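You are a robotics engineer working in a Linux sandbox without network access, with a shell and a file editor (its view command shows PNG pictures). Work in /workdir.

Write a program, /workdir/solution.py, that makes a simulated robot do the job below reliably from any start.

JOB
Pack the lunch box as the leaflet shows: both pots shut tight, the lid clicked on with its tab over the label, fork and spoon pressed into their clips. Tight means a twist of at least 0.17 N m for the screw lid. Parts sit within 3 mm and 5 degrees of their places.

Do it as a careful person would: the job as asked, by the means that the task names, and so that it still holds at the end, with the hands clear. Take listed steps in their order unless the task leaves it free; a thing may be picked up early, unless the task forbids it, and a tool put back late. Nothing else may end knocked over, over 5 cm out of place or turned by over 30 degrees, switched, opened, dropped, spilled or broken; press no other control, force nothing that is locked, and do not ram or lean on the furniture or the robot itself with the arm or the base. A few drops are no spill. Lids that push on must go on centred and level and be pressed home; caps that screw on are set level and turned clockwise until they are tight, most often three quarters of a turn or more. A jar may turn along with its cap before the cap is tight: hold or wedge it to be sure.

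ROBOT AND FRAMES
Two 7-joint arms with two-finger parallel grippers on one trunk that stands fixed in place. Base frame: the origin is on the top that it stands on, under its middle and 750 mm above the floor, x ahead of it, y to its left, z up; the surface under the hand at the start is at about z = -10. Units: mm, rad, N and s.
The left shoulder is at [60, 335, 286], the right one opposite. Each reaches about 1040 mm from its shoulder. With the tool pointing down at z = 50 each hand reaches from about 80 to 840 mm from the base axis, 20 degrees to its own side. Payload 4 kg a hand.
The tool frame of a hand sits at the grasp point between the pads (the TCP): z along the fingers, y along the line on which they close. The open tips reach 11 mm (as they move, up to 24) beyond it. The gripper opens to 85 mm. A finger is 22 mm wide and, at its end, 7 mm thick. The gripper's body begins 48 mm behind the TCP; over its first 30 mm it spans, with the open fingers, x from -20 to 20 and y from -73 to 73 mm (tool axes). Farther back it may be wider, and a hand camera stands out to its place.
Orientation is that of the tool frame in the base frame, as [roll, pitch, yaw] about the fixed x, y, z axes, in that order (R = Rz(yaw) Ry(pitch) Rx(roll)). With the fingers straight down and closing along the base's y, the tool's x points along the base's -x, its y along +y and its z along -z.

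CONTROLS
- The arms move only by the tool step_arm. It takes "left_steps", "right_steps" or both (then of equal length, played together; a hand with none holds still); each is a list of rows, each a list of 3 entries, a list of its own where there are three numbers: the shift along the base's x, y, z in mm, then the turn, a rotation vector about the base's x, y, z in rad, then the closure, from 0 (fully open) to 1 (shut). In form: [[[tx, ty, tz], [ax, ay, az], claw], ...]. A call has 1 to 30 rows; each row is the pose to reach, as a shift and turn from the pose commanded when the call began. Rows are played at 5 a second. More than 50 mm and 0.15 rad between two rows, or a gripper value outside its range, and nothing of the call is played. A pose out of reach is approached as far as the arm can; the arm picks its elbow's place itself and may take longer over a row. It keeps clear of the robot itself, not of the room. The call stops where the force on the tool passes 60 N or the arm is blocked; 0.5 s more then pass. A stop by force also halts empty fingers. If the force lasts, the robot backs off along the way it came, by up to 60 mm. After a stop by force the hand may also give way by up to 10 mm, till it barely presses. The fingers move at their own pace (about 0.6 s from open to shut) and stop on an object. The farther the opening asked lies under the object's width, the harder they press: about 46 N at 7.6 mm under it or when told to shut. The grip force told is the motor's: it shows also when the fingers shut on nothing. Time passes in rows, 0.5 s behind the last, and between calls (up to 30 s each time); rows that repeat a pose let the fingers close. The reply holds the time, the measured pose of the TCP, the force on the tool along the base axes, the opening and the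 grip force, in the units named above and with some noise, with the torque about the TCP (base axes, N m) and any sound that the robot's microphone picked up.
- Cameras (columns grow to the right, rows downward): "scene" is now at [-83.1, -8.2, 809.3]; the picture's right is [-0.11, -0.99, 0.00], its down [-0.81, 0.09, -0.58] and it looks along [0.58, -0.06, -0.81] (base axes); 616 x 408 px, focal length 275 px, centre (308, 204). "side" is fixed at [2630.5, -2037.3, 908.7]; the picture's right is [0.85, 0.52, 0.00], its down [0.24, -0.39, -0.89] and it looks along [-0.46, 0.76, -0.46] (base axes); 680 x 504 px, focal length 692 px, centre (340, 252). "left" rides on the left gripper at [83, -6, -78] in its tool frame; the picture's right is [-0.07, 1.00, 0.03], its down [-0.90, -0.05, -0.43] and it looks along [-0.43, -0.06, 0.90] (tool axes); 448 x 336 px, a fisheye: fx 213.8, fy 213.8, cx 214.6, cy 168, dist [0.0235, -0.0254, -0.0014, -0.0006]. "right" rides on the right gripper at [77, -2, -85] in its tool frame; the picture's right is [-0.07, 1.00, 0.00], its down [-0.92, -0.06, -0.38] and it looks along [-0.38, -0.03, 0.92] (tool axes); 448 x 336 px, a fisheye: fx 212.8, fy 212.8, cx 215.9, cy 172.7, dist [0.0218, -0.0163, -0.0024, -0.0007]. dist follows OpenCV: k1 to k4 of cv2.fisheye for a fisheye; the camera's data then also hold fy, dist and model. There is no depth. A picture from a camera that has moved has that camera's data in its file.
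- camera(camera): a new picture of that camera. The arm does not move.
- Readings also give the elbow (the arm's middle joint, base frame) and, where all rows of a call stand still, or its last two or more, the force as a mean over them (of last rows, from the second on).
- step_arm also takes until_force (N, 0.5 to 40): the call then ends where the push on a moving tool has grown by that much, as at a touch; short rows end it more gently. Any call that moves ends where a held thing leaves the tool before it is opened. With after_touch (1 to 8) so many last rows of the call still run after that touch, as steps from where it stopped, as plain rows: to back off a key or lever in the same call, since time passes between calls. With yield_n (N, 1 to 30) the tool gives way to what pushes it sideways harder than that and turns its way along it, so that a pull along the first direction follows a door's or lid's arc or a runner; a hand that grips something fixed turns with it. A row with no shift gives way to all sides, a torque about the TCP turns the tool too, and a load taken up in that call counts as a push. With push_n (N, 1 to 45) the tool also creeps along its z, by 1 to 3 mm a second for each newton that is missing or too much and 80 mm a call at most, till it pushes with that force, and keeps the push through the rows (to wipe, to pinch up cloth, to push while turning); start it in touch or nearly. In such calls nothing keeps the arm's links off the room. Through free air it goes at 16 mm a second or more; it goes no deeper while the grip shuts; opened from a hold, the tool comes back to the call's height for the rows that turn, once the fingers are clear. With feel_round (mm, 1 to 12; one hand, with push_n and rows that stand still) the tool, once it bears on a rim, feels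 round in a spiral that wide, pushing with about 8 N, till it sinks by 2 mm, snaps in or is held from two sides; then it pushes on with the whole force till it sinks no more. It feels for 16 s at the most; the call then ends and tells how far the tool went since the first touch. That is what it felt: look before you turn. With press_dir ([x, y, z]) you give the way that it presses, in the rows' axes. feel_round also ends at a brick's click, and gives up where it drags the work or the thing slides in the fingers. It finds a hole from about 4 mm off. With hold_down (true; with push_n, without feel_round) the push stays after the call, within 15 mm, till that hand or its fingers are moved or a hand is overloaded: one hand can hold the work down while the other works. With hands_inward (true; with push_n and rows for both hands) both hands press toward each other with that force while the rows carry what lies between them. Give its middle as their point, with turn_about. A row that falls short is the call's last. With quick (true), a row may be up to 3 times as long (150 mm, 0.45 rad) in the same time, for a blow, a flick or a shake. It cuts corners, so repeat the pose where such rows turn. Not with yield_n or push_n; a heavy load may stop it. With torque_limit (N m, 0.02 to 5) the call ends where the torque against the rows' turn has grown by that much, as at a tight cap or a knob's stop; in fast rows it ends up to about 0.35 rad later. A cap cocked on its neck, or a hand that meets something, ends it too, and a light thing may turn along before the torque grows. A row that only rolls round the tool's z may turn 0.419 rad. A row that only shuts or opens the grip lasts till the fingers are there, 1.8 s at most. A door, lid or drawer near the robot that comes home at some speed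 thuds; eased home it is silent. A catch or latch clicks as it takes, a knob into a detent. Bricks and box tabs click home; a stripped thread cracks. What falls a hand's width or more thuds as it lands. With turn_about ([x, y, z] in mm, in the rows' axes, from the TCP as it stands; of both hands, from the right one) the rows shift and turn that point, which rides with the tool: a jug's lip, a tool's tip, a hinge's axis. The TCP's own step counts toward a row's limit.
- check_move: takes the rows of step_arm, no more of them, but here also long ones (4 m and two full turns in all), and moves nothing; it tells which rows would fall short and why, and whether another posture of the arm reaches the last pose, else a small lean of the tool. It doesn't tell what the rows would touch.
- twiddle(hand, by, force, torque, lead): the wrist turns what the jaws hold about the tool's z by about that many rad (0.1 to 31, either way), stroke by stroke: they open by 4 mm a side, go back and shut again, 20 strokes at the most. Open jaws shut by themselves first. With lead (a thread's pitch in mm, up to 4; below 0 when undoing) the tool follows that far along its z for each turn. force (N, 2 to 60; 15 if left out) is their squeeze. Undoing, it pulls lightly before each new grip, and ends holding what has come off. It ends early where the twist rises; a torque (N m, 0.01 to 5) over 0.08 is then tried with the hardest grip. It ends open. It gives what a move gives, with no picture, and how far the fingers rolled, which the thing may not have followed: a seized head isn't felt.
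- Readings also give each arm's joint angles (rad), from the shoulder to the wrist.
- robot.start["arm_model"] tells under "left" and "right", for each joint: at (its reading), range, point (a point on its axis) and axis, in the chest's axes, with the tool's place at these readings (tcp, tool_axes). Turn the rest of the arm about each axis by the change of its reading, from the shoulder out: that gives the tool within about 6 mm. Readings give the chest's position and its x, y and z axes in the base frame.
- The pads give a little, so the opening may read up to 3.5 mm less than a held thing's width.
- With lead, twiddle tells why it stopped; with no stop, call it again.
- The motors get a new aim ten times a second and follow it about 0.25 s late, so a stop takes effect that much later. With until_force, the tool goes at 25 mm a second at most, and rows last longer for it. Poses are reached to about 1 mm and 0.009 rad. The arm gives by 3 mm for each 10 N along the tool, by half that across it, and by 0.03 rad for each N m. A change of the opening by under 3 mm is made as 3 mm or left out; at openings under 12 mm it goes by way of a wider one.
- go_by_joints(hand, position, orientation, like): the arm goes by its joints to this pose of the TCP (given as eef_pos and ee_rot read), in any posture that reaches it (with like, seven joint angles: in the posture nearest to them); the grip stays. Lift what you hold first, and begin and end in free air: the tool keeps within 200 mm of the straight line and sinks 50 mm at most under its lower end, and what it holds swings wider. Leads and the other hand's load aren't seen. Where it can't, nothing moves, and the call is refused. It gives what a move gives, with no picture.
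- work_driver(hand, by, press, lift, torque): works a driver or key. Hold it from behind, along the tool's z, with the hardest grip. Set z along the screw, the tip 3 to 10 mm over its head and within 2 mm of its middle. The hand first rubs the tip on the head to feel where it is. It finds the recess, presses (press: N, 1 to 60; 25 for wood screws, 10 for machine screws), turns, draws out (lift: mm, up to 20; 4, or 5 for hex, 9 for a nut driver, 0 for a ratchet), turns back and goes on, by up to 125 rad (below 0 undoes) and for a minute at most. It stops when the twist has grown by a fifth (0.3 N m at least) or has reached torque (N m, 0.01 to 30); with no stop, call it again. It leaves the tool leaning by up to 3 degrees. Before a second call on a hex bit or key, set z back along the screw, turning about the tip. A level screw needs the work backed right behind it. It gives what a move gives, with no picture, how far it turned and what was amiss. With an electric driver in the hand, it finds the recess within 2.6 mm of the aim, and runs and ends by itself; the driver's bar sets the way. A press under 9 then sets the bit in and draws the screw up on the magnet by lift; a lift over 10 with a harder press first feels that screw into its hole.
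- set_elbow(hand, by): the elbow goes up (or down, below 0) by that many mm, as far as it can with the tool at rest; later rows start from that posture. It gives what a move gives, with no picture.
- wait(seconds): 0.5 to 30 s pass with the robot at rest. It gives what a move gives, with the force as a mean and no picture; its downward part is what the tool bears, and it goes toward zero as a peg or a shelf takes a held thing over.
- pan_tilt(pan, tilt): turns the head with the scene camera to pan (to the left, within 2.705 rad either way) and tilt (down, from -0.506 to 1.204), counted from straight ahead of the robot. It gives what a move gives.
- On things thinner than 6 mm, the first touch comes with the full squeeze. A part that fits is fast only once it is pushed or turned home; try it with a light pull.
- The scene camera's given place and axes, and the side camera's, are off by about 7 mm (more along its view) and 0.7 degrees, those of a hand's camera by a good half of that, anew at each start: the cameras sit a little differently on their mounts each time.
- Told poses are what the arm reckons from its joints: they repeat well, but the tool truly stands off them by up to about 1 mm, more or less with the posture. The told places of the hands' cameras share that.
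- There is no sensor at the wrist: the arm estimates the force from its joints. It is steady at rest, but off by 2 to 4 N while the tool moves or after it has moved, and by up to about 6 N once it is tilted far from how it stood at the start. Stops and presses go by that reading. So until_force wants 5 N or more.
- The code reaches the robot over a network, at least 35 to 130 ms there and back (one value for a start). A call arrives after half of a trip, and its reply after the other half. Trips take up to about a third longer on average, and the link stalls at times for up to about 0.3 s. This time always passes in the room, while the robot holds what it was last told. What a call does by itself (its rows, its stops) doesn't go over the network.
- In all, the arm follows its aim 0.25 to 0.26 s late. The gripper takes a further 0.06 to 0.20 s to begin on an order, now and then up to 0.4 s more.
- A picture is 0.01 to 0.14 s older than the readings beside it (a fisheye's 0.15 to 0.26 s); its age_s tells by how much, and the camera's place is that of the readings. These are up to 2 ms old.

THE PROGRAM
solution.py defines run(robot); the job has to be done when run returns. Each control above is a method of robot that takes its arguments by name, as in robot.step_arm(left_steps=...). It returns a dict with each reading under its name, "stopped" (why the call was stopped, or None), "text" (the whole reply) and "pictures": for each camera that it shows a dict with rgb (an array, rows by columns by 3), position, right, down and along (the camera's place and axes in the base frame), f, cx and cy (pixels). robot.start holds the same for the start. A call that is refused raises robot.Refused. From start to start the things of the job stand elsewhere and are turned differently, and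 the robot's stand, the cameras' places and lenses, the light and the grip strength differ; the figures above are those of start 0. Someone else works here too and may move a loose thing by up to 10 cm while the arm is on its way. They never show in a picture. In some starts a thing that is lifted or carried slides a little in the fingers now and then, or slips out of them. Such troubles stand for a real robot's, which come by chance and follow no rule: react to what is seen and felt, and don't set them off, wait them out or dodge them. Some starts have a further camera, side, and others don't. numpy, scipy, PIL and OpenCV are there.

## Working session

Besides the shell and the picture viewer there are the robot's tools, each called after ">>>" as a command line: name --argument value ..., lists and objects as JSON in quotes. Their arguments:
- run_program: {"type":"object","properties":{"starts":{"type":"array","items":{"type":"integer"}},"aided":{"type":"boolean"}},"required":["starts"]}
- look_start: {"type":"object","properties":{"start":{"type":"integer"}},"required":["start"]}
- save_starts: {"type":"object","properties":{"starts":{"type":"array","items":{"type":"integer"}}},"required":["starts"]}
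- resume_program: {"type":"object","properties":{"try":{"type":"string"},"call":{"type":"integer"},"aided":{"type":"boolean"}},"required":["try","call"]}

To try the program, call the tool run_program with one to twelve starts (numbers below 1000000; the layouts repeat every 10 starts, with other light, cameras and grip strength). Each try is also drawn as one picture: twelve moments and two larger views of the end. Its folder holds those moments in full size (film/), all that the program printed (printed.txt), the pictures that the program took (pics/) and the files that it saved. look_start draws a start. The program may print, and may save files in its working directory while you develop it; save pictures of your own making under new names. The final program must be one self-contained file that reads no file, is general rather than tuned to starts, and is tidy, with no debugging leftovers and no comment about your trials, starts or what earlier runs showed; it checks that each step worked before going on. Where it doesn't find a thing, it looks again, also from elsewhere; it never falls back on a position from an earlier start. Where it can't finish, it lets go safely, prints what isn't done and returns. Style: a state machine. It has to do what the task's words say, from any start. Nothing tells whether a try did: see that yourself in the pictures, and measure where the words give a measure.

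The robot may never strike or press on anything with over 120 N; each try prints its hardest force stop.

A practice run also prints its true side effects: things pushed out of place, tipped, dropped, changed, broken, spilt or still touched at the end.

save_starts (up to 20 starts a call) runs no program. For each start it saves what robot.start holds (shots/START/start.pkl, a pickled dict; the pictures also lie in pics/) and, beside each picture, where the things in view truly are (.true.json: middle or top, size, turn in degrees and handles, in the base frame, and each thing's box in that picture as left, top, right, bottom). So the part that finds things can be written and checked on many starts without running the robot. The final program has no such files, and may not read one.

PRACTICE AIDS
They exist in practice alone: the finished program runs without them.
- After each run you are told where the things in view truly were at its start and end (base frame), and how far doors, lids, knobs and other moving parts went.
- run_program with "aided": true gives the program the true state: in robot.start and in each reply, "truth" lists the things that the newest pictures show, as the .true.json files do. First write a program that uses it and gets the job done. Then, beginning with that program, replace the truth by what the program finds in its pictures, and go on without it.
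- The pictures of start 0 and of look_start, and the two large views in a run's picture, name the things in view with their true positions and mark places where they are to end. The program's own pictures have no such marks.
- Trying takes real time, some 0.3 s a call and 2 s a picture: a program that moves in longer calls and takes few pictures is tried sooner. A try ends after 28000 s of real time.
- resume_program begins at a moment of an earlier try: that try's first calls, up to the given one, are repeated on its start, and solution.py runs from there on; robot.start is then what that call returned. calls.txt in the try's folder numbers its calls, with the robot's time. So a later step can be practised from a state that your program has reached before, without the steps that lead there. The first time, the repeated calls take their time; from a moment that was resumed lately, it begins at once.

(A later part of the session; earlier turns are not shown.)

```bash
cd /workdir && cat src/e_hand.py src/g_stray.py
```

```text
# ---------------------------------------------------------------------------
# The arms
# ---------------------------------------------------------------------------

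class Trouble(Exception):
    """A step did not go as it should."""


class Link:
    """The robot, with its newest readings and a count of the snaps that it has heard."""

    def __init__(self, robot):
        self.robot, self.readings, self.snaps = robot, dict(robot.start), 0

    def call(self, control, **arguments):
        try:
            reply = getattr(self.robot, control)(**arguments)
        except self.robot.Refused as refusal:
            raise Trouble(f"{control} was refused: {refusal}")
        self.readings.update(reply)
        for line in reply.get("text", "").splitlines():
            self.snaps += line.startswith("heard") and ("snap" in line or "click" in line)
        return reply


def tip_reach(gap):
    """How far the finger tips lie beyond the TCP at this opening."""
    return np.sqrt(57.5 ** 2 - (gap / 2 - 5.5) ** 2) - 33.0


def gripper(gap):
    """The gripper as convex bodies in the tool frame; the two pads come first."""
    y, z = gap / 2, tip_reach(gap)

    def bar(half_width, *section):
        return np.array([(x, y + out, z - up) for x in (-half_width, half_width) for out, up in section])

    pad = prism(11, 18.75, 4.8, y, y + 6.6)[:, [0, 2, 1]] + (0, 0, z - 18.75)
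    bracket = bar(7.5, (6.6, 4), (9.7, 6.2), (13.5, 11), (13.5, 46), (6.6, 46))
    knuckle = np.vstack([bar(19.5, (1.5, 44.5), (7.5, 38.5), (11.7, 40.3), (13.5, 44.5), (13.5, 50)),
                         block((-19.5, 19.5), (6, 20), (-83, -72))])
    lever = np.vstack([bar(14, (13, 45), (31, 45), (31, 57)), block((-14, 14), (25, 68), (-85,))])
    palm = block((-38, 38), (-40, 40), (-140, -65))
    return [body * (1, side, 1) for body in (pad, bracket, knuckle, lever) for side in (1, -1)] + [palm]


def centred(held, period):
    """The pose in the tool frame that a part takes as the fingers shut on it."""
    skew = wrap(yaw_of(held), PI / 2) if period else 0
    held = nudged(held, np.r_[0, 0, 0, 0, 0, -skew])
    held[1, 3] = 0
    return held


@lru_cache(maxsize=None)
def skin(gap):
    """Points all over the gripper and its camera, in the tool frame."""
    bodies = gripper(gap) + [block((38, 78, 118), (-32, 0, 32), (-120, -58))]
    points = np.vstack([np.linspace(body[:, None], body[None], 9).reshape(-1, 3) for body in bodies])
    return points[np.unique(np.round(points / (2, 1, 2)), axis=0, return_index=True)[1]]


class Hand:
    OPEN = 85.0
    NEAREST = 245.0  # from shoulder to wrist, with the elbow fully bent
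    STIFFNESS = np.array([1, 1, 1, 1, 0.25, 0.25, 0.25]) * 1e6  # of the joints, in N mm / rad

    def __init__(self, link, side):
        self.link, self.side = link, side
        self.sign = 1 if side == "left" else -1
        self.model = link.readings["arm_model"][side]
        joints = np.array(self.model["point"], float)
        self.shoulder = np.r_[joints[0, :2], joints[1, 2]] + link.readings["chest position"]
        self.length = norm(joints[3] - joints[1]) + norm(joints[5] - joints[3])
        self.wrist = norm(self.model["tcp"] - joints[5])
        self.asked = min(self.gap, self.OPEN)
        self.mount_error, self.balance = np.eye(4), np.ones(3)
        self.unloaded, self.strain = 0.0, np.zeros(6)

    def read(self, name):
        return np.array(self.link.readings[f"{self.side}_{name}"], float)

    @property
    def tcp(self):
        return pose(self.read("eef_pos"), Rotation.from_euler("xyz", self.read("ee_rot")).as_rotvec())

    @property
    def gap(self):
        return float(self.read("finger_gap"))

    @property
    def squeeze(self):
        return float(self.read("finger_force"))

    @property
    def push(self):
        return self.read("ft_force")[2] - self.unloaded

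    def look(self):
        time.sleep(0.35)  # a picture is older than its readings
        picture = self.link.call("camera", camera=self.side)["pictures"][self.side]
        view = View(picture, self.mount_error, self.balance)
        view.tcp, view.gap, view.squeeze = self.tcp, self.gap, self.squeeze
        view.fingers = [apply(self.tcp, body) for body in gripper(self.gap)]
        view.clear = view.lit * (1 - view.cover(view.fingers, 2))
        return view

    def balance_white(self, views):
        """The gripper is grey."""
        grey = np.mean([view.rgb[view.cover(view.fingers, -6) * view.lit > 0.5].mean(0) for view in views], 0)
        self.balance = self.balance * grey.mean() / grey

    # Reach

    def spare_reach(self, T):
        distance = norm(T[:3, 3] - self.wrist * T[:3, 2] - self.shoulder)
        return min(self.length - distance, distance - self.NEAREST)

    def within_reach(self, T):
        """The pose, shifted along the line from the shoulder as far as it has to be."""
        out = np.r_[unit((T[:3, 3] - self.shoulder)[:2]), 0]
        shifted = [pose(d * out) @ T for d in sorted(range(-400, 101, 5), key=abs)]
        return next((S for S in shifted if self.spare_reach(S) > 15), T)

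    def bearing(self, place):
        return np.arctan2(place[1] - self.shoulder[1], place[0] - self.shoulder[0])

    def winding(self, T):
        """About how far the last joint stands from its middle at this pose, anticlockwise."""
        return wrap(yaw_of(T) - self.bearing(T[:3, 3]))

    def above(self, place, winding=0.0):
        return self.within_reach(hand_pose(place, self.bearing(place) + winding))

    def round_trip(self):
        """Windings from which the camera sees a place from all sides, the nearest first."""
        return np.array([2.3, 0.8, -0.8, -2.3]) * (1 if self.winding(self.tcp) > 0 else -1)

    def effort(self, T):
        """A cost that grows as the pose nears the end of the arm's reach or of its last joint."""
        spare, winding = min(self.spare_reach(T), self.spare_reach(raised(T, 70))), abs(self.winding(T))
        return 0.4 * winding ** 2 + 200 * max(winding - 2.5, 0) + 3 * ramp(spare, 150, 0) + 5 * max(20 - spare, 0)

    @property
    def home(self):
        return self.above(self.shoulder + (500, self.sign * 170, 0))

    @property
    def wound_up(self):
        """Whether the shoulder has drifted far from its usual posture."""
        first, second, third = self.read("joint angles")[:3]
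        return abs(first) > 1.6 or second < 0.05 or abs(third) > 1.2

    def straighten(self):
        """Goes home by the joints, into the posture nearest to elbow up and last joint at its middle."""
        try:
            self.link.call("go_by_joints", hand=self.side, position=self.home[:3, 3].tolist(),
                           orientation=[PI, 0.0, float(yaw_of(self.home))], like=[0, 0.55, 0, 1.2, 0, 1.4, 0])
        except Trouble as trouble:
            print(trouble)

    # Moves through the air

    def rows(self, steps, **options):
        """Plays these steps from the present aim; gives why the call was stopped, or ''."""
        claw = float(np.clip(1 - self.asked / self.OPEN, 0, 1))
        rows = [[list(map(float, s[:3])), list(map(float, s[3:])), claw] for s in steps]
        reply = self.link.call("step_arm", **{f"{self.side}_steps": rows}, **options)
        if reply["stopped"]:
            self.strain = np.zeros(6)
        return reply["stopped"] or ""

    def line(self, step, count, **options):
        count = int(np.clip(np.ceil(count), 1, 30))
        return self.rows([np.array(step, float) * (k + 1) / count for k in range(count)], **options)

    def path(self, goals, pace):
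        """Poses that lead through the goals, never turning the last joint across its end."""
        poses, now = [], self.tcp
        wound = -self.sign * self.read("joint angles")[6]
        wound += wrap(self.winding(now) - wound)
        for goal in goals:
            spin = self.winding(goal) - wound + self.bearing(goal[:3, 3]) - self.bearing(now[:3, 3])
            if abs(wrap(spin)) < 0.2 and norm((goal - now)[:2, 3]) < 30:
                spin = wrap(spin)
            step = difference(nudged(now, np.r_[0, 0, 0, 0, 0, spin]), goal)
            lean = level((0, 0, 0), -spin)[:3, :3] @ step[3:]
            rows = max(norm(step[:3]) / pace, (abs(spin) + norm(lean)) / 0.145)
            speeds = np.r_[0.4, np.ones(max(int(np.ceil(rows - 0.8)), 0)), 0.4]
            for t in np.cumsum(speeds) / speeds.sum():
                poses.append(nudged(nudged(now, t * np.r_[step[:3], lean]), np.r_[0, 0, 0, 0, 0, t * spin]))
            wound += spin - self.bearing(goal[:3, 3]) + self.bearing(now[:3, 3])
            now = goal
        return poses

    def go(self, *goals, gap=None, pace=45):
        """Through free air along these poses."""
        self.asked = self.asked if gap is None else gap
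        poses, origin = self.path(goals, pace), self.tcp
        while poses:
            stopped = self.rows([difference(origin, T) for T in poses[:21]])
            if stopped and "left the tool" not in stopped:
                raise Trouble(f"the {self.side} arm was stopped: {stopped}")
            if stopped:
                misses = [difference(self.tcp, T) * LEVERS for T in poses[:21]]
                reached = int(np.argmin(norm(np.array(misses))))
                origin, poses = self.tcp, poses[reached:]
            else:
                origin, poses = poses[:21][-1], poses[21:]
        miss = difference(self.tcp, goals[-1])
        if norm(miss[:3]) > 15 or norm(miss[3:]) > 0.08:
            raise Trouble(f"the {self.side} arm fell short by {norm(miss[:3]):.0f} mm")

    def travel(self, goal, height, gap=None, pace=45):
        """To the goal, crossing at this height at least."""
        ends = [self.within_reach(at_height(T, height)) for T in (self.tcp, goal) if T[2, 3] < height - 3]
        if gap is not None and self.tcp[2, 3] < height - 25:
            self.go(ends.pop(0), pace=20)
        self.go(*ends, goal, gap=gap, pace=pace)

    def park(self):
        if norm((self.home - self.tcp)[:3, 3]) > 20:
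            self.travel(self.home, max(min(self.tcp[2, 3] + 80, 170), 130))
        if self.wound_up:
            self.straighten()

    def settle(self, goal):
        """Takes out the small error that a move leaves."""
        for _ in range(3):
            miss = difference(self.tcp, goal)
            if norm(miss[:3]) < 0.5 and norm(miss[3:]) < 0.005:
                break
            self.line(miss, max(norm(miss[:3]) / 10, norm(miss[3:]) / 0.1))

    def set_gap(self, gap):
        self.asked = gap
        self.rows(np.zeros((3, 6)))

    def grip(self, first, last):
        """Shuts to the first opening, and then anew a little further each time till it feels a hold."""
        for gap in np.arange(first, last - 0.1, -0.7):
            if gap < first:
                self.set_gap(first + 4)
            self.set_gap(gap)
            if self.squeeze > 1.2:
                break

    # Moves in touch

    def lower(self, goal, pace=5.0, force=8):
        """Straight to the goal, unless it is stopped twice at one place; tells whether it was."""
        self.unloaded = self.read("ft_force")[2]
        for _ in range(4):
            before = self.tcp
            step = difference(before, goal)
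            if "force" not in self.line(step, norm(step[:3]) / pace, until_force=force):
                return False
            if norm((self.tcp - before)[:3, 3]) < 2:
                break
            pace = min(pace, 2)
        return True

    def touch(self, lowest):
        """Comes to rest on what lies below; gives the height of the finger tips there."""
        if self.lower(lowest, 2.5, 6):
            self.press(6, lowest[2, 3])
        if self.tcp[2, 3] < lowest[2, 3] + 1.5:
            raise Trouble(f"the {self.side} fingers met nothing")
        return self.tcp[2, 3] - tip_reach(self.gap)

    def give(self):
        """The step of the aim that adds a newton of push straight down and none sideways."""
        T, place, columns = pose(self.link.readings["chest position"]), self.tcp[:3, 3], []
        for point, axis, angle in zip(np.array(self.model["point"]), np.array(self.model["axis"]),
                                      self.read("joint angles") - self.model["at"]):
            turning = T[:3, :3] @ axis
            columns.append(np.r_[np.cross(turning, place - apply(T, point)), turning])
            T = T @ pose(point, angle * axis) @ pose(-point)
        jacobian = np.array(columns).T
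        return -jacobian @ (jacobian[2] / self.STIFFNESS) - (0, 0, 0.28, 0, 0, 0)

    def press(self, force, lowest):
        """From a touch, pushes down till the force is reached, a snap is heard or the TCP is
        at the lowest height."""
        snaps = self.link.snaps
        for _ in range(12):
            missing, before = force - self.push, self.push
            if missing < 1.5 or self.link.snaps > snaps or self.tcp[2, 3] < lowest:
                break
            step = self.give() * min(0.9 * missing, 12)
            self.strain += step
            self.line(step, -step[2] / 2.5)
            # Where the work gave way, the arm did not bend as the step had allowed for.
            spare = step - self.give() * (self.push - before)
            if spare[2] < -2.5 and self.strain.any():
                self.strain -= spare
                self.line(-spare * (1, 1, 0, 1, 1, 1), 1)

    def ease_off(self, lift=0.0):
        """Takes the push away as it was built up, and then rises."""
        back, self.strain = -self.strain, np.zeros(6)
        steps = list(np.linspace(0, back, int(back[2] / 6) + 2)[1:])
        goal = raised(self.tcp, lift)
        if self.rows(steps + [back + (0, 0, min(h, lift), 0, 0, 0) for h in np.arange(4, lift + 4, 4)]) and lift:
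            self.go(goal, pace=10)


# ---------------------------------------------------------------------------
# Finding a part that has fallen and may lie in any way
# ---------------------------------------------------------------------------

def notches(xs, zs):
    return block(xs, (0,), zs), ((0, 1, 0), (0, -1, 0))


# Where the outline does not tell top from bottom: points on fine details, and the sides that show them.
DETAILS = {"long divider": notches((-35, 35), (24, 28, 32)), "short divider": notches((0,), (6, 10, 14)),
           "screw lid": (turned((20, 0)), (-UP,)), "snap lid": (turned((20, 0)), (-UP,)),
           "clementine": (turned((1.5, 38)), (UP,)), "ice pack": (turned((4, 24.6)), (UP,))}


def middle_of(kind):
    corners = np.vstack([corners for _, corners in SHAPES[kind]])
    return (corners.min(0) + corners.max(0)) / 2


@lru_cache(maxsize=None)
def patches(kind):
    """For each colour, points all over the part about its middle, with normals as long as their
    share of the surface. Further colours show from above only."""
    random, main, result = np.random.default_rng(0), SHAPES[kind][0][0], {}
    for colour in dict(SHAPES[kind]):
        hulls = [ConvexHull(corners, qhull_options="QJ") for c, corners in SHAPES[kind] if c == colour]
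        faces = np.vstack([hull.points[hull.simplices] for hull in hulls])
        normals = np.vstack([hull.equations[:, :3] for hull in hulls])
        areas = norm(np.cross(faces[:, 1] - faces[:, 0], faces[:, 2] - faces[:, 0]))
        run = np.cumsum(areas * ((normals[:, 2] > 0.5) | (colour == main)))
        count, weight = (120, 4) if colour == main else (12, 0.3)
        k = np.searchsorted(run, (np.arange(count) + 0.5) / count * run[-1])
        points = np.einsum("nk,nkj->nj", random.dirichlet((1, 1, 1), count), faces[k])
        result.setdefault(colour or "white", (points - middle_of(kind), normals[k] * weight / count))
    return result


def surface(kind, scale):
    return (next(iter(patches(kind).values()))[0] + middle_of(kind)) * scale


class Hunt:
    """The signs of a part in some views, without those that known things account for."""

    FOUND, SURE = 0.75, 1.0  # the least rank of a find, and the one that ends the search

    def __init__(self, bench, kind, views):
        self.bench, self.kind, self.views = bench, kind, views
        self.origin = pose(-middle_of(kind) * bench.scale)
        known = [corners for part in bench.known() if bench.in_sight(part) or not part.packed
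                 for corners in bench.solids(part.kind, part.pose)]
        self.signs = {}
        for view in views:
            covers = [view.cover([corners], 2) * view.clear > 0 for corners in known]
            for colour in patches(kind):
                mask, free = view.mask(colour), view.clear.copy()
                for cover in covers:
                    free[cover] *= mask[cover].sum() < 0.4 * cover.sum()
                around = cv2.blur(mask * free, (101, 101)) / (cv2.blur(free, (101, 101)) + 0.01)
                self.signs[view, colour] = (mask - np.maximum(around, 0.3)) * free

    def spots(self):
        """The places on the board, likeliest first, at which the part's colour shows from all sides.
        The lid is told from the box by its clips."""
        bench, total, seen = self.bench, 0, 0.5
        colour = "purple" if self.kind == "box lid" else next(iter(patches(self.kind)))
        axes = np.arange(0, 80, 6), np.arange(-260, bench.rear + 30, 5), np.arange(-480, 481, 5)
        grid = apply(bench.first_place, np.stack(np.meshgrid(*axes, indexing="ij")[::-1], -1))
        flat = grid.reshape(-1, len(axes[2]), 3)
        for view in self.views:
            weight = view.sight(flat)
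            total, seen = total + weight * sample(self.signs[view, colour], view.project(flat)), seen + weight
        score = gaussian_filter((total / seen).clip(0).reshape(grid.shape[:3]) ** 2, 2)
        for _ in range(3):
            place = grid.reshape(-1, 3)[score.argmax()]
            score[norm((grid - place)[..., :2]) < 70] = 0
            yield place

    def scores(self, places, turns):
        total = 0
        for colour, (points, normals) in patches(self.kind).items():
            world = places[:, None] + self.bench.scale * points @ turns.transpose(0, 2, 1)
            for view in self.views:
                facing = (np.einsum("mi,mij->mj", unit(view.eye - places), turns) @ normals.T).clip(0)
                total = total + (facing * sample(self.signs[view, colour], view.project(world))).sum(1)
        return total / len(self.views)

    def guesses(self, place, random):
        """Poses of the part's middle: many at random, of which ever fewer are improved ever more finely."""
        size = norm(surface(self.kind, 1) - middle_of(self.kind)).max()
        places = place + random.normal(0, 10 + size / 4, (1536, 3)) * (1, 1, 0.6)
        turns = Rotation.from_quat(random.normal(size=(1536, 4))).as_matrix()
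        scores = self.scores(places, turns)
        for count, step in ((256, 8), (128, 6), (64, 4), (32, 3), (16, 2), (8, 1)):
            best = np.argsort(-scores)[:count]
            places, turns, scores = places[best], turns[best], scores[best]
            for _ in range(int(200 / np.sqrt(count))):
                shifted = places + random.normal(0, step, (count, 3))
                tipped = turns @ Rotation.from_rotvec(random.normal(0, step, (count, 3)) / (20, size, size)).as_matrix()
                tried = self.scores(shifted, tipped)
                better = tried > scores
                places[better], turns[better], scores[better] = shifted[better], tipped[better], tried[better]
        return [pose(place, Rotation.from_matrix(turn).as_rotvec()) for place, turn in zip(places, turns)]

    def refine(self, T):
        def build(x, view):
            moved = T @ pose(x[:3], x[3:])
            bodies = self.bench.bodies(self.kind, moved @ self.origin)
            main, from_above = bodies[0][0], unit(view.eye - T[:3, 3]) @ T[:3, 2] > 0.6
            return [((colour or "white") if colour == main or (main and from_above) else None, corners)
                    for colour, corners in bodies]

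        fit = Fit(build, np.zeros(6), (5, 5, 5, 0.2, 0.2, 0.2), self.views, (8, 5, 3, 2),
                  lambda view: self.bench.screens(view, T))
        T = T @ pose(fit.x[:3], fit.x[3:])
        return fit.merit + self.scores(T[None, :3, 3], T[None, :3, :3])[0] + 0.02 * T[2, 2], T

    def detail(self, T):
        """How clearly the fine details show where they would be; 0 if no view could see them."""
        (points, sides), faint = DETAILS[self.kind], 0.17 if "lid" in self.kind else 0.1
        points, shown = apply(T @ self.origin, points * self.bench.scale), []
        for view in self.views:
            pixels = view.project(points)[None]
            free = sample(view.clear * (1 - view.cover(self.bench.screens(view, T), 3)), pixels) > 0.9
            if (np.array(sides) @ T[:3, :3].T @ unit(view.eye - points.mean(0))).max() > 0.3 and free.mean() > 0.3:
                plain = cv2.medianBlur(np.uint8(view.rgb * 200), 13) / np.float32(200)
                fine = norm(cv2.GaussianBlur(np.log(view.rgb + 0.1) - np.log(plain + 0.1), (0, 0), 0.8))
                shown.append(sample(cv2.dilate(fine, np.ones((3, 3))), pixels)[free].mean() - faint)
        return min(np.median(shown or 0), 0.25)

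    def near(self, place, random):
        """The rank and the pose of the part, if it lies near the place."""
        rank, T = max(map(self.refine, self.guesses(place, random)[:3]), key=first_item)
        others = [T @ pose(turn=turn) for turn in PI * np.eye(3)]
        if not HANDLING[self.kind].period:  # colour says little of how a round part lies
            rests = [(0, 0), (PI, 0)] + [(PI / 2, k * PI / 6) for k in range(12)]
            others[1:] = [level(T[:3, 3], yaw) @ pose(turn=(0, tilt, 0)) for tilt, yaw in rests]
        rank, T = max([(rank, T), *map(self.refine, others)], key=first_item)
        if self.kind in DETAILS:
            T = max(T, T @ pose(turn=(PI, 0, 0)), key=lambda T: self.detail(T) + 0.01 * T[2, 2])
        return rank, T @ self.origin


def holds(kind, scale):
    """The ways to take a part from any side, as (cost, handling, pose of the TCP in the part's frame)."""
    how, corners = HANDLING[kind], SHAPES[kind][kind == "box lid"][1]
    height, steps = np.ptp(corners[:, 2]), np.arange(0, 6.2, PI / 2 if how.period else PI / 12)
    spins = steps[::2] if how.width < 20 else steps
    ways = [(how, hand_pose((0, 0, 0), spin) @ pose(turn=(0, pitch, 0))) for spin in spins for pitch in steps]
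    if kind in DETAILS and kind != "clementine":  # also from top to bottom
        endwise = how._replace(width=height, held=height, shut=(height - 4,) * 2, loose=height + 6)
        ways += [(endwise, level((0, 0, 0), spin) @ pose(turn=(roll, 0, 0)))
                 for spin in steps for roll in (PI / 2, -PI / 2)]
    for how, R in ways:
        x, y, z = apply(inverse(R), corners * scale).T
        widest = abs(y - y.mean()) > np.ptp(y) / 2 - 0.2
        offsets = np.linspace(-0.8, 0.8, 5) * (np.ptp(x) / 2 - 12) if np.ptp(x) > 70 else (0,)
        for offset, bite in product(offsets, (12, 8, 5, 2)):
            place = x[widest].mean() + offset, y.mean(), z[widest].min() + bite - tip_reach(how.held * scale)
            yield 60 / bite + abs(offset) / 10, how, R @ pose(place)


def stands_free(hold, gap):
    """Whether a part that is held so can be set down upright."""
    return hold[2, 2] < -0.6 and apply(hold, skin(round(gap)))[:, 2].min() > -1


def second_holds(kind, scale, first, gap):
    """The (cost, hold) from the part's top that keep clear of the hand with the first hold."""
    taken = cKDTree(apply(first, np.vstack([skin(round(gap)), skin(round(gap) + 10)])))
    for cost, how, hold in holds(kind, scale):
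        if hold[2, 2] < -0.99 and stands_free(hold, how.held):
            fingers = apply(hold, np.vstack([skin(round(how.held)), skin(round(how.width) + 14)]))
            room = min(taken.query(fingers, distance_upper_bound=10)[0].min(), 10)
            if room > 2:
                yield cost - 3 * room, hold
```

```bash
cd /workdir && cat src/a_geom.py src/b_view.py src/c_kinds.py; cat exp/log.py
```

```text
"""Packs the lunch box in the order of its leaflet.

A state machine (Packer) takes each part through locate, grasp, carry, seat, release, fasten and
check. All places come from the cameras: the known shapes of the set are searched for by colour
and then fitted to the edges in the pictures of the hand cameras, which are first calibrated on
the box itself. Seats, snaps and the twist of the screw lid are checked by touch and by sound.
"""

import time
from collections import namedtuple
from enum import Enum, auto
from functools import lru_cache
from itertools import product
from operator import itemgetter

import cv2
import numpy as np
from scipy.ndimage import gaussian_filter
from scipy.spatial import ConvexHull, cKDTree
from scipy.spatial.transform import Rotation

PI = np.pi
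UP = np.array([0.0, 0.0, 1.0])
LEVERS = np.array([1, 1, 1, 100, 100, 100])  # weigh the turn of a step against its shift
first_item = itemgetter(0)
inverse = np.linalg.inv


# ---------------------------------------------------------------------------
# Geometry. A pose is a 4 x 4 matrix, in mm.
# ---------------------------------------------------------------------------

def pose(place=(0, 0, 0), turn=(0, 0, 0)):
    T = np.eye(4)
    T[:3, :3] = cv2.Rodrigues(np.array(turn, float))[0]
    T[:3, 3] = place
    return T


def level(place, yaw=0.0):
    return pose(place, (0, 0, yaw))


def hand_pose(place, yaw):
    """Fingers straight down, the camera standing out in the direction yaw."""
    return level(place, yaw) @ pose(turn=(PI, 0, 0))


def raised(T, by):
    return pose((0, 0, by)) @ T


def at_height(T, z):
    return raised(T, z - T[2, 3])


def upright(T, z):
    return at_height(level(T[:3, 3], yaw_of(T)), z)


def nudged(T, step):
    """T shifted by step[:3] and turned about its origin by step[3:], in base axes."""
    N = pose(T[:3, 3] + step[:3], step[3:6])
    N[:3, :3] = N[:3, :3] @ T[:3, :3]
    return N


def difference(A, B):
    """The step for which nudged(A, step) is B."""
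    turn = Rotation.from_matrix(B[:3, :3] @ A[:3, :3].T).as_rotvec()
    return np.r_[B[:3, 3] - A[:3, 3], turn]


def apply(T, points):
    return np.asarray(points, float) @ T[:3, :3].T + T[:3, 3]


def yaw_of(T):
    return np.arctan2(T[1, 0], T[0, 0])


def tilt_of(T):
    return np.arccos(np.clip(T[2, 2], -1, 1))


def wrap(angle, period=2 * PI):
    return (angle + period / 2) % period - period / 2


def norm(v):
    return np.linalg.norm(v, axis=-1)


def unit(v):
    return v / (norm(v)[..., None] + 1e-12)


def ramp(v, zero, one):
    return np.clip((v - zero) / (one - zero), 0, 1)


def block(xs, ys, zs):
    return np.array([[x, y, z] for x in xs for y in ys for z in zs], float)


def turned(*profile):
    """Corner points of a body of revolution, from (radius, height) pairs."""
    a = np.arange(40) * PI / 20
    return np.vstack([np.c_[r * np.cos(a), r * np.sin(a), np.full(40, z)] for r, z in profile])


def rounded(half_x, half_y, radius, z):
    """Corner points of a rectangle with round corners."""
    points = []
    for k, (sx, sy) in enumerate(((1, 1), (-1, 1), (-1, -1), (1, -1))):
        for a in (k + np.linspace(0, 1, 5)) * PI / 2:
            points.append((sx * (half_x - radius) + radius * np.cos(a),
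                           sy * (half_y - radius) + radius * np.sin(a), z))
    return np.array(points)


# ---------------------------------------------------------------------------
# Pictures
# ---------------------------------------------------------------------------

# Middle and half width of the hue in degrees; the saturations from doubtful to sure.
HUES = {"teal": (173, 36, 0.20, 0.36), "yellow": (50, 19, 0.20, 0.65), "green": (88, 25, 0.27, 0.45),
        "orange": (25, 15, 0.42, 0.70), "pink": (336, 30, 0.22, 0.38), "red": (359, 21, 0.35, 0.52),
        "blue": (218, 22, 0.26, 0.42), "ice": (208, 22, 0.14, 0.30), "purple": (276, 28, 0.14, 0.30),
        "crust": (44, 22, 0.25, 0.75)}


class View:
    """A picture with its camera. `camera` maps (right, down, along) to the base frame."""

    def __init__(self, picture, mount_error=np.eye(4), balance=1.0):
        self.rgb = np.float32(picture["rgb"] / 255 * balance)
        self.tints = self.rgb - 0.9 * cv2.cvtColor(self.rgb, cv2.COLOR_RGB2GRAY)[..., None]
        self.told = pose(picture["position"])
        axes = np.array([picture["right"], picture["down"], picture["along"]], float).T
        self.told[:3, :3] = Rotation.from_matrix(axes).as_matrix()
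        self.camera = self.told @ mount_error
        self.focal = np.array([picture["f"], picture.get("fy", picture["f"])], float)
        self.centre = np.array([picture["cx"], picture["cy"]], float) - 0.5
        self.dist = picture["dist"] if picture.get("model") == "fisheye" else None
        lit = (cv2.blur(self.rgb.max(2), (3, 3)) > 0.035).astype(np.uint8)
        lit = cv2.morphologyEx(lit, cv2.MORPH_CLOSE, np.ones((15, 15), np.uint8))
        self.clear = self.lit = cv2.erode(lit, np.ones((7, 7), np.uint8)).astype(np.float32)
        self.hsv = cv2.split(cv2.cvtColor(cv2.GaussianBlur(self.rgb, (0, 0), 0.6), cv2.COLOR_RGB2HSV))
        hue, saturation, _ = self.hsv
        self.shades = np.intp(hue / 10) * (saturation > 0.15) * 6 + np.intp(saturation * 5.9)
        self.blown = picture["rgb"].max(2) > 248
        self.masks = {}

    @property
    def eye(self):
        return self.camera[:3, 3]

    def project(self, points):
        c = (np.asarray(points, float) - self.eye) @ self.camera[:3, :3]
        if self.dist is None:
            return self.centre + self.focal * c[..., :2] / np.maximum(c[..., 2:], 1)
        r = np.hypot(c[..., 0], c[..., 1]) + 1e-9
        angle = np.minimum(np.arctan2(r, c[..., 2]), 1.45)
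        bent = angle * np.polyval([*self.dist[::-1], 1], angle * angle)
        return self.centre + self.focal * c[..., :2] * (bent / r)[..., None]

    def sight(self, points):
        """How well places are seen, from 0 to 1: best from straight above."""
        points = np.array(points, ndmin=3)
        return np.squeeze(sample(self.clear, self.project(points)) * unit(self.eye - points)[..., 2] ** 4)

    def mask(self, colour):
        """How much each pixel looks like the colour, from 0 to 1."""
        if colour not in self.masks:
            hue, saturation, value = self.hsv
            if colour == "white":
                m = ramp(np.log(value + 0.01) - 3 * saturation, -2, -0.3)
            elif colour == "dark":
                m = ramp(saturation, 0.55, 0.4) * ramp(value, 0.55, 0.25)
            else:
                middle, half, doubtful, sure = HUES[colour]
                glare = np.clip(value / np.median(value[self.clear > 0]), 1, 1.6)  # pales a colour
                m = (ramp(abs(wrap(hue - middle, 360)) - 9 * (glare - 1), half + 4, half - 4)
                     * ramp(saturation * glare ** 2, doubtful, sure) * ramp(value, 0.06, 0.14))
            self.masks[colour] = m.astype(np.float32)
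        return self.masks[colour]

    def outline(self, corners, spacing=2.5):
        """Points on the outline of a convex body: two corners each and the share of the second."""
        rays = corners - self.eye
        ahead = unit(unit(rays).mean(0))
        across = unit(np.cross(ahead, self.camera[:3, 1] + 0.01 * self.camera[:3, 0]))
        flat = rays @ np.c_[across, np.cross(ahead, across)] / np.maximum(rays @ ahead, 1)[:, None]
        i = cv2.convexHull(np.float32(flat * 200), returnPoints=False)[:, 0]
        j = np.roll(i, -1)
        run = np.r_[0, np.cumsum(norm(unit(rays[i]) - unit(rays[j])) * self.focal[0] + 1e-9)]
        at = np.arange(min(spacing, run[-1]) / 2, run[-1], spacing)
        k = np.searchsorted(run, at) - 1
        t = (at - run[k]) / (run[k + 1] - run[k])
        near, far = norm(rays[i[k]]), norm(rays[j[k]])
        return i[k], j[k], (t * near / (t * near + (1 - t) * far))[:, None]

    def cover(self, bodies, margin=0):
        """The pixels that these convex bodies cover."""
        covered = np.zeros(self.clear.shape, np.uint8)
        for corners in bodies:
            i, j, t = self.outline(corners)
            line = self.project(corners[i] * (1 - t) + corners[j] * t)
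            cv2.fillPoly(covered, [np.int32(np.round(line * 8))], 1, shift=3)
        kernel = np.ones((2 * abs(margin) + 1,) * 2, np.uint8)
        return (cv2.dilate if margin > 0 else cv2.erode)(covered, kernel)

    def likeness(self, colour, corners, clear):
        """How much each pixel looks like a body: by its usual colour, and by the shades that lie
        inside its outline rather than around it. Also gives how much of the inside has the colour."""
        inside, rim, wide = (self.cover([corners], margin) * clear > 0.5 for margin in (-2, 2, 14))
        own, other = (np.bincount(self.shades[area], minlength=37 * 6) / (area.sum() + 20)
                      for area in (inside, wide & ~rim))
        learnt = np.float32((own + 0.001) / (own + other + 0.002))[self.shades]
        if colour == "white":
            learnt += 5 * np.log(self.hsv[2] + 0.05)
        return self.mask(colour) + learnt, np.maximum(self.mask(colour), 0.3 * self.blown)[inside]


def sample(image, pixels):
    pixels = np.float32(pixels)
    return cv2.remap(image, pixels[..., 0], pixels[..., 1], cv2.INTER_LINEAR)


def find_edges(image, clear, likeness, pixels, normals, reach):
    """Where the likeness ends along each outward normal: offsets in pixels, found, visible."""
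    s = np.arange(-reach - 4, reach + 4.1, 0.5)
    line = pixels[:, None] + s[None, :, None] * normals[:, None]
    side = (normals[:, ::-1] * (0.9, -0.9))[:, None]
    rgb = sum(sample(image, line + k * side) for k in (-1, 0, 1)) / 3
    mask = sum(sample(likeness, line + k * side) for k in (-1, 0, 1)) / 3
    free = sample(clear, line) > 0.99
    k = np.arange(8, len(s) - 8)
    fall = sum(mask[:, k - d] - mask[:, k + d] for d in (2, 3, 4, 5)) / 4
    slope = norm(rgb[:, k + 1] - rgb[:, k - 1])
    score = fall * np.sqrt(slope) * np.exp(-0.5 * (s[k] / reach) ** 2)
    score *= free[:, k - 4] & free[:, k] & free[:, k + 4]
    best = score.argmax(1)
    rows = np.arange(len(pixels))
    around = rgb[rows[:, None], k[best][:, None] + np.arange(-4, 5)]
    change = unit(around[:, 6:].mean(1) - around[:, :3].mean(1))
    weight = np.maximum(((around[:, 2:] - around[:, :-2]) * change[:, None]).sum(2), 0) ** 2 + 1e-12
    offset = s[k[best]] + weight @ np.arange(-1.5, 1.6, 0.5) / weight.sum(1)
    found = (fall[rows, best] > 0.25) & (slope[rows, best] > 0.02) & (score[rows, best] > 0)
    return offset, found, free[:, len(s) // 2]


class Fit:
    """Parameters of a shape, fitted so that its outlines lie on the edges in some views.

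    build(x, view) gives the shape as (colour, corners) of convex bodies; those without a colour
    are clear. The bodies from hidden(view) hide it. `leeway` is how far each parameter is expected
    to be off; 0 keeps it fixed. `tint` is the share of the inside that has the right colour; `merit`
    that of the visible outline that has an edge at its place, and less where the tint is low."""

    def __init__(self, build, start, leeway, views, reaches, hidden=lambda view: []):
        self.build, self.views, self.x = build, views, np.array(start, float)
        start, leeway = self.x.copy(), np.array(leeway, float)
        steps = np.diag(leeway)[leeway > 0]
        clear = [view.clear * (1 - view.cover(hidden(view))) for view in views]
        u = np.zeros(len(steps))
        self.merit = self.tint = 0.0
        for reach in reaches:
            self.pair_up(views, clear, reach)
            if sum(len(p[2]) for p in self.pairs) < 8:
                return
            slopes = np.array([(self.misses(self.x + 0.01 * d) - self.misses(self.x)) / 0.01
                               for d in steps]).T
            miss, before = self.misses(self.x), u
            for scale in np.geomspace(reach, max(reach / 5, 0.45), 8):
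                weight = 1 / (1 + ((miss + slopes @ (u - before)) / scale) ** 2) ** 1.5
                normal = slopes.T @ (slopes * weight[:, None]) + np.eye(len(u))
                u = np.linalg.solve(normal, slopes.T @ (weight * (slopes @ before - miss)))
            self.x = start + u @ steps
        support = (abs(self.misses(self.x)) < 1.1).sum() / max(self.visible, 20)
        self.tint = np.mean(self.tints + [0.5] * 5)
        self.merit = support * ramp(self.tint, 0.03, 0.3)

    def pair_up(self, views, clear, reach):
        self.pairs, self.tints, self.visible = [], [], 0
        for view, free in zip(views, clear):
            bodies = self.build(self.x, view)
            for n, (colour, corners) in enumerate(bodies):
                if colour is None:
                    continue
                i, j, t = view.outline(corners)
                points = corners[i] * (1 - t) + corners[j] * t
                pixels = view.project(points)
                along = unit(view.project(points + 0.1 * unit(corners[j] - corners[i])) - pixels)
                normals = along[:, ::-1] * (1, -1)
                others = [b for m, (c, b) in enumerate(bodies) if m != n and c == colour]
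                own = free * (1 - view.cover(others)) if others else free
                likeness, tints = view.likeness(colour, corners, own)
                self.tints.extend(tints)
                image = view.tints if colour in HUES else view.rgb
                offset, ok, visible = find_edges(image, own, likeness, pixels, normals, reach)
                edges = pixels + offset[:, None] * normals
                self.pairs.append((view, n, i[ok], j[ok], t[ok], edges[ok], normals[ok]))
                self.visible += visible.sum()

    def misses(self, x):
        bodies = {view: self.build(x, view) for view in self.views}
        out = []
        for view, n, i, j, t, edges, normals in self.pairs:
            corners = bodies[view][n][1]
            pixels = view.project(corners[i] * (1 - t) + corners[j] * t)
            out.append(((pixels - edges) * normals).sum(1))
        return np.concatenate(out)


# ---------------------------------------------------------------------------
# The parts of the set, as coloured convex bodies at scale 1; the scale is measured.
# Each origin lies on the part's underside. The box's x points to the right of
# someone who faces the label.
# ---------------------------------------------------------------------------

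def prism(half_x, half_y, radius, *heights):
    return np.vstack([rounded(half_x, half_y, radius, z) for z in heights])


def ellipse(middle, half_x, half_y, z):
    return turned((1, z)) * (half_x, half_y, 1) + (middle, 0, 0)


RIM, FLOOR, WALL = 51.0, 3.8, 2.3
BOX_X, BOX_Y = 107.9, 74.8
PITCH = 4.0  # of the screw lid's thread
POT = turned((19.3, 0), (22.1, 24), (20.2, 35))
CUTLERY = ("fork", "spoon")
HANDLE = block((-38, 43), (-5.5, 5.5), (0, 8))
SHAPES = {
    "box": [("teal", prism(BOX_X, BOX_Y, 8, FLOOR, RIM))],
    "long divider": [("yellow", block((-104.5, 104.5), (-1.4, 1.4), (0, 38)))],
    "short divider": [("green", block((-71.5, 71.5), (-1.4, 1.4), (0, 38)))],
    "raisin pot": [("orange", POT), ("dark", turned((18.5, 35)))],
    "dip pot": [(None, POT), ("white", turned((20, 35)))],
    "screw lid": [("red", turned((24, 0), (24, 11.2)))],
    "snap lid": [("blue", turned((23.8, 0), (23.9, 11.3)))],
    "baking cup": [("pink", turned((19.5, 0), (26.7, 21.3)))],
    "quiche": [("crust", turned((18, 0), (23.5, 22), (23.5, 25.2)))],
    "clementine": [("orange", turned(*[(25 * np.sin(a) ** 0.23, 19 * (1 - np.cos(a)))
                                      for a in np.linspace(0.2, PI - 0.2, 11)]))],
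    "ice pack": [("ice", np.vstack([prism(25.3, 25.3, 5.5, 3.5, 20.9),
                                    prism(21.8, 21.8, 2, 0, 24.4)]))]
    + [("white", apply(level((0, 0, 24.6), k * PI / 3), block((-14, 14), (-1.2, 1.2), (0,))))
       for k in range(3)],
    "box lid": [("teal", prism(110.5, 77.2, 10, 0, 11)),
                ("white", block((-37.3, 37.3), (-6.5, 6.5), (12, 27.4)))]
    + [(colour, block((x - 4.2, x + 4.2), (y - 9, y + 9), (12, 22)))
       for colour, y in (("yellow", -44), ("purple", 44)) for x in (-47.3, 0)],
    "fork": [("yellow", HANDLE),
             ("yellow", np.vstack([block((x,), (-y, y), (2.2, 5.8)) for x, y in ((43, 5.5), (52, 10.4), (82, 9))]))],
    "spoon": [("purple", HANDLE),
              ("purple", np.vstack([ellipse(61.5, 19.7, 14.1, 8), ellipse(61.5, 13, 9, 3)]))],
}


# period: the turn after which the part looks the same; 0 if it is round.
# width: across the fingers; held: their opening on it; shut: the first and the last opening to ask
# for a hold; loose: the one to let it go; tips: their height over its underside; offsets: where
# along it to take it.
# entry: how far it goes into its seat; push: the force in N for that, 0 if it is only set down.
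# top, spread: where the tips press on it and their opening then; drag: whether it may be dragged;
# inside: the opening at which the fingers fill it.
Handling = namedtuple("Handling", "period width held shut loose tips offsets entry push top spread drag inside",
                      defaults=(0, 0, False, 0))
HANDLING = {
    "box": Handling(PI, 0, 0, (), 0, 0, (), 0, 0),
    "long divider": Handling(PI, 3, 2, (0, 0), 14, 20, (12, -12, 55, -55), 47, 10, 38),
    "short divider": Handling(PI, 3, 2, (0, 0), 14, 20, (19, -19, 48, -48), 47, 10, 38),
    "raisin pot": Handling(0, 44, 44, (43, 40), 48.5, 13, (0,), 0, 0, 34.7, 30, True),
    "dip pot": Handling(0, 44, 44, (43.3, 40), 48.5, 13, (0,), 0, 0, 34.7, 30, True),
    "screw lid": Handling(0, 48, 47, (41, 41), 53, 3.5, (0,), 9, 7, 11, 28, True),
    "snap lid": Handling(0, 48, 47, (41, 41), 53, 3.5, (0,), 9, 12, 11, 28, True),
    "baking cup": Handling(0, 53, 37, (37, 37), 47, 6, (0,), 0, 0, 2, 0, True, 19),
    "quiche": Handling(0, 47, 44, (44, 42.5), 49, 14, (0,), 0, 0),
    "clementine": Handling(0, 50, 48, (47.3, 45), 52, 12, (0,), 0, 0),
    "ice pack": Handling(PI, 51, 51, (47.5, 47.5), 55, 15, (0,), 0, 0, 24.4, 24, True),
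    "box lid": Handling(2 * PI, 13, 12, (0, 0), 28, 14, (0,), 8, 10, 27.4),
    "fork": Handling(2 * PI, 11, 10, (0, 0), 20, 1, (0,), 6, 8, 8),
    "spoon": Handling(2 * PI, 11, 10, (0, 0), 20, 1, (0,), 6, 8, 8),
}


class Part:
    """A part with its place on its base, which is another part or else the box."""

    def __init__(self, kind, place, yaw=0.0, base=None, fastening=None, proud=0.0):
        self.kind, self.how = kind, HANDLING[kind]
        self.place, self.yaw, self.base = np.array(place, float), yaw, base
        self.fastening, self.proud = fastening, proud  # proud: its height until it is fastened
        self.pose = self.home = self.last = None  # where it is, stood at first, and was before it got lost
        self.packed = self.fast = self.astray = False
        self.tries = self.corrections = 0
        self.snaps = 0  # how many had been heard when it was set on its seat


def leaflet():
    """The parts in the order and at the places that the leaflet shows."""
    left, right, front, back = -70.5, 70.5, -36.5, 36.5
    dividers = [Part("long divider", (0, 0, FLOOR), fastening="slot", proud=7)]
    dividers += [Part("short divider", (x, 0, FLOOR), PI / 2, fastening="slot", proud=7) for x in (-35, 35)]
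    pots = [Part("raisin pot", (left, front, FLOOR)), Part("dip pot", (left, back, FLOOR))]
    caps = [Part("screw lid", (0, 0, 26.2), base=pots[0], fastening="screw", proud=6),
            Part("snap lid", (0, 0, 26), base=pots[1], fastening="snap", proud=5.5)]
    cups = [Part("baking cup", (0, y, FLOOR)) for y in (front, back)]
    quiches = [Part("quiche", (0, 0, 2.6), base=cup) for cup in cups]
    sides = [Part("ice pack", (right, front, FLOOR)), Part("clementine", (right, back, FLOOR))]
    lid = Part("box lid", (0, 0, 43.5), fastening="snap", proud=1.5)
    cutlery = [Part(kind, (-23.5, y, 15.9), base=lid, fastening="snap", proud=1.5)
               for kind, y in (("fork", -44), ("spoon", 44))]
    return dividers + pots + caps + cups + quiches + sides + [lid] + cutlery


def grain(image):
    """The edges of an image as two channels that hold their strength and doubled direction."""
    slope = cv2.Sobel(image, cv2.CV_32F, 1, 0) + 1j * cv2.Sobel(image, cv2.CV_32F, 0, 1)
    doubled = np.atleast_3d(slope ** 2).sum(2)
    return np.dstack([doubled.real, doubled.imag])


def top_view(views, colour, grid, heights):
    """Three channels over a level grid: where the colour shows at two heights, and the edges at
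    the upper one. Steep views count most."""
    total, seen = 0, 0.01
    for view in views:
        low, high = (view.project(grid + z * UP) for z in heights)
        weight = sample(view.clear, low) * sample(view.clear, high) * unit(view.eye - grid)[..., 2] ** 4
        mask = np.minimum(sample(view.mask(colour), low), sample(view.mask(colour), high))
        edges = grain(np.log(sample(view.rgb, high) + 0.1))
        total = total + weight[..., None] * np.dstack([mask, edges / (norm(edges)[..., None] + 1)])
        seen = seen + weight[..., None]
    return np.float32(total / seen)


def search(shape, period, views, frame, spans, count):
    """The best (score, pose) at which the shape may stand, within the spans along a level frame."""
    radius = max(norm(corners[:, :2]).max() for _, corners in shape)
    cell = 5.0 if radius > 120 else 2.5
    yaws = np.arange(0, period, 1.6 * cell / radius) if period else [0]
    half, middle = int(radius / cell) + 5, np.intp(np.array(spans) / cell)
    xs, ys = np.meshgrid(*(np.arange(-n - half, n + half + 1) * cell for n in middle))
    scores = np.zeros((len(yaws), *(2 * middle[::-1] + 1)), np.float32)
    colours = [colour for colour in dict(shape) if colour]
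    for colour in colours:
        bodies = [corners for c, corners in shape if c == colour]
        z = np.vstack(bodies)[:, 2]
        layer = top_view(views, colour, apply(frame, np.dstack([xs, ys, 0 * xs])),
                         z.min() + np.ptp(z) * np.array([0.3, 0.92]))
        for score, yaw in zip(scores, yaws):
            inside = np.zeros((2 * half + 1,) * 2, np.uint8)
            for corners in bodies:
                flat = apply(level((0, 0, 0), yaw), corners)[:, :2] / cell + half
                cv2.fillConvexPoly(inside, cv2.convexHull(np.int32(np.round(flat * 8))), 1, shift=3)
            away = cv2.distanceTransform(1 - inside, cv2.DIST_L2, 3)
            ring, edges = (away > 1.2) & (away < 4.4), grain(np.float32(inside))
            pattern = np.dstack([inside / inside.sum() - ring / ring.sum(), edges / norm(edges).sum()])
            score += cv2.matchTemplate(layer, np.float32(pattern), cv2.TM_CCORR) / (2 * len(colours))
    best, found = scores.max(0), []
    for _ in range(count):
        row, column = np.unravel_index(best.argmax(), best.shape)
        place = np.r_[((column, row) - middle) * cell, 0]
        found.append((float(best[row, column]), frame @ level(place, yaws[scores[:, row, column].argmax()])))
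        cv2.circle(best, (int(column), int(row)), 15, -1, -1)
    return found


import pickle, zlib, time as _time, traceback
np.set_printoptions(precision=2,suppress=True,linewidth=200)
NAME={'mini quiche':'quiche','lunch box lid':'box lid','lunch fork':'fork','lunch spoon':'spoon'}
LOG=[];CALLS=[];TRACE=[];P=[None];LAST=[None]
def note(*a): TRACE.append('%4d %6.1f '%(len(CALLS),P[0].link.readings['time'])+' '.join(str(x) for x in a))
_print=print
def print(*a): _print('[%d]'%len(CALLS),*a);note('>>>',*a)
_call=Link.call
def call(self,control,**a):
    r=_call(self,control,**a);R=self.readings;pk=P[0];s=pk.hand.side
    if control=='step_arm': s='left' if 'left_steps' in a else 'right'
    if control=='camera' and a['camera']!='scene': s=a['camera']
    h=[h for h in pk.hands if h.side==s][0]
    extra=[l for l in r.get('text','').split('\n') if not l.startswith(('left','right','time','chest','head','stopped'))] if control!='camera' else []
    CALLS.append(dict(control=control,side=s,t=R['time'],tcp=h.tcp,F=h.read('ft_force'),T=h.read('wrist_torque'),gap=h.gap,ff=h.read('finger_force'),q=h.read('joint angles'),stopped=r.get('stopped'),extra=extra,opts={k:v for k,v in a.items() if 'steps' not in k},last=a.get(s+'_steps',[None])[-1],n=len(a.get(s+'_steps',[]))))
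    if (r.get('stopped') and 'until' not in str(a.keys())) or any('heard' in e for e in extra): note('   !',(r.get('stopped') or '')[:110],' '.join(extra)[:120])
    if control=='camera' and a['camera']!='scene':
        pic=dict(r['pictures'][s]);pic['rgb']=None;b=pk.bench
        LAST[0]=r.get('truth')
        LOG.append(dict(n=len(CALLS),side=s,pic=pic,truth=r.get('truth'),gap=h.gap,ff=h.squeeze,tcp=h.tcp,M=h.mount_error,bal=h.balance,box=b.box,scale=b.scale,held=pk.held,state=pk.state,part=b.parts.index(pk.part) if pk.part else None,parts=[(p.pose,p.packed,p.fast) for p in b.parts]))
    return r
Link.call=call
def truepose(t,sc):
    k=NAME.get(t['name'],t['name'])
    T=level(t['centre'],np.radians(t['yaw']))
    V=np.vstack([c for _,c in SHAPES[k]]);mid=(V.min(0)+V.max(0))/2
    if k=='box lid': mid[1]=-4.3
    return T@pose(-mid*sc)
def versus(kind,T,frame):
    c=[t for t in LAST[0] or [] if NAME.get(t['name'],t['name'])==kind]
    if not c or T is None: return ''
    t=min(c,key=lambda t:norm(T[:3,3]-t['centre']));Q=truepose(t,P[0].bench.scale);per=HANDLING[kind].period
    return 'true-est %s yaw %.1f tilt %s'%((frame[:3,:3].T@(Q-T)[:3,3]).round(1),np.degrees(wrap(yaw_of(Q)-yaw_of(T),per)) if per else 0,t.get('tilt'))
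_fit=Fit.__init__;FITS=[]
def fit(self,*a,**k): _fit(self,*a,**k);FITS.append((self.merit,self.x))
Fit.__init__=fit
_ih=Bench.in_hand
def in_hand(self,kind,held,first,now,*a):
    n=len(FITS);r=_ih(self,kind,held,first,now,*a);note('   in hand'+' SLID'*(r is not held),*['%.2f %s'%(m,(x*(1,1,1,57,57,57)).round(1)) for m,x in FITS[n:]],versus(kind,now.tcp@held,now.tcp),'gap',P[0].hand.gap);return r
Bench.in_hand=in_hand
_ex=Packer.excess
def excess(self): r=_ex(self);note('   excess %.2f push %.1f'%(r,self.hand.push),self.hand.read('wrist_torque'));return r
Packer.excess=excess
def wrapstate(name):
    f=getattr(Packer,name)
    def g(self):
        self.state=name;n=len(FITS);r=f(self);b=self.bench;p=self.part;h=self.hand
        m='m '+' '.join('%d'%(100*m) for m,_ in FITS[n:n+13]) if len(FITS)>n else ''
        if name=='choose': note('==',r.name,p and p.kind)
        elif name=='calibrate': note(name,m,b.box[:3,3],b.scale,[(difference(np.eye(4),h.mount_error)*LEVERS,h.balance) for h in self.hands])
        elif name=='check': note(name,h.side,m,' '.join('%s%s'%(q.kind[:3],(b.box[:3,:3].T@b.error(q)[:3])[:2].round(1)) +('%.1f'%np.degrees(b.error(q)[5]) if q.how.period else '') for q in b.parts if q.packed and (q is p or q is p.base or norm(b.error(q)[:2])>1.2)),versus(p.kind,p.pose,b.box))
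        elif name in('locate','grasp'): note(name,h.side,m,versus(p.kind,p.pose,h.tcp),'gap',h.gap,h.read('finger_force'),'w %.1f'%h.winding(h.tcp))
        elif name=='seat': note(name,'->',r.name,'d',difference(self.target,h.tcp)[:3],'push %.1f'%h.push,'w %.1f'%h.winding(h.tcp),'yaw %.0f'%np.degrees(wrap(yaw_of(h.tcp)-yaw_of(b.box))))
        elif name=='take_stock': note(name,[(q.kind,versus(q.kind,q.pose,b.box)) for q in b.parts if q is p])
        elif name!='release': note(name,h.side,m)
        return r
    setattr(Packer,name,g)
for st in State:
    if st is not State.END: wrapstate(st.name.lower())
_lower=Hand.lower
def lower(self,goal,*a):
    r=_lower(self,goal,*a)
    if P[0].state=='seat' and r and P[0].part.how.push: note('   met at %.1f'%(self.tcp[2,3]-P[0].target[2,3]),(inverse(P[0].target)@goal)[:2,3].round(1))
    return r
Hand.lower=lower
_touch=Hand.touch
def touch(self,g):
    r=_touch(self,g)
    if P[0].state in('calibrate','find_label'): note('   touch',self.side,'%.2f'%r)
    return r
Hand.touch=touch
Packer.MOST_TROUBLES=6;Packer.MOST_TRIES=7
def run(robot):
    P[0]=pk=Packer(robot);pk.state=''
    try: pk.run()
    except Exception: note(traceback.format_exc());print(traceback.format_exc().splitlines()[-1])
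    finally:
        pickle.dump(dict(log=LOG,calls=CALLS,start=robot.start.get('truth')),open('log.pkl','wb'));open('trace.txt','w').write('\n'.join(TRACE)+'\n')
```

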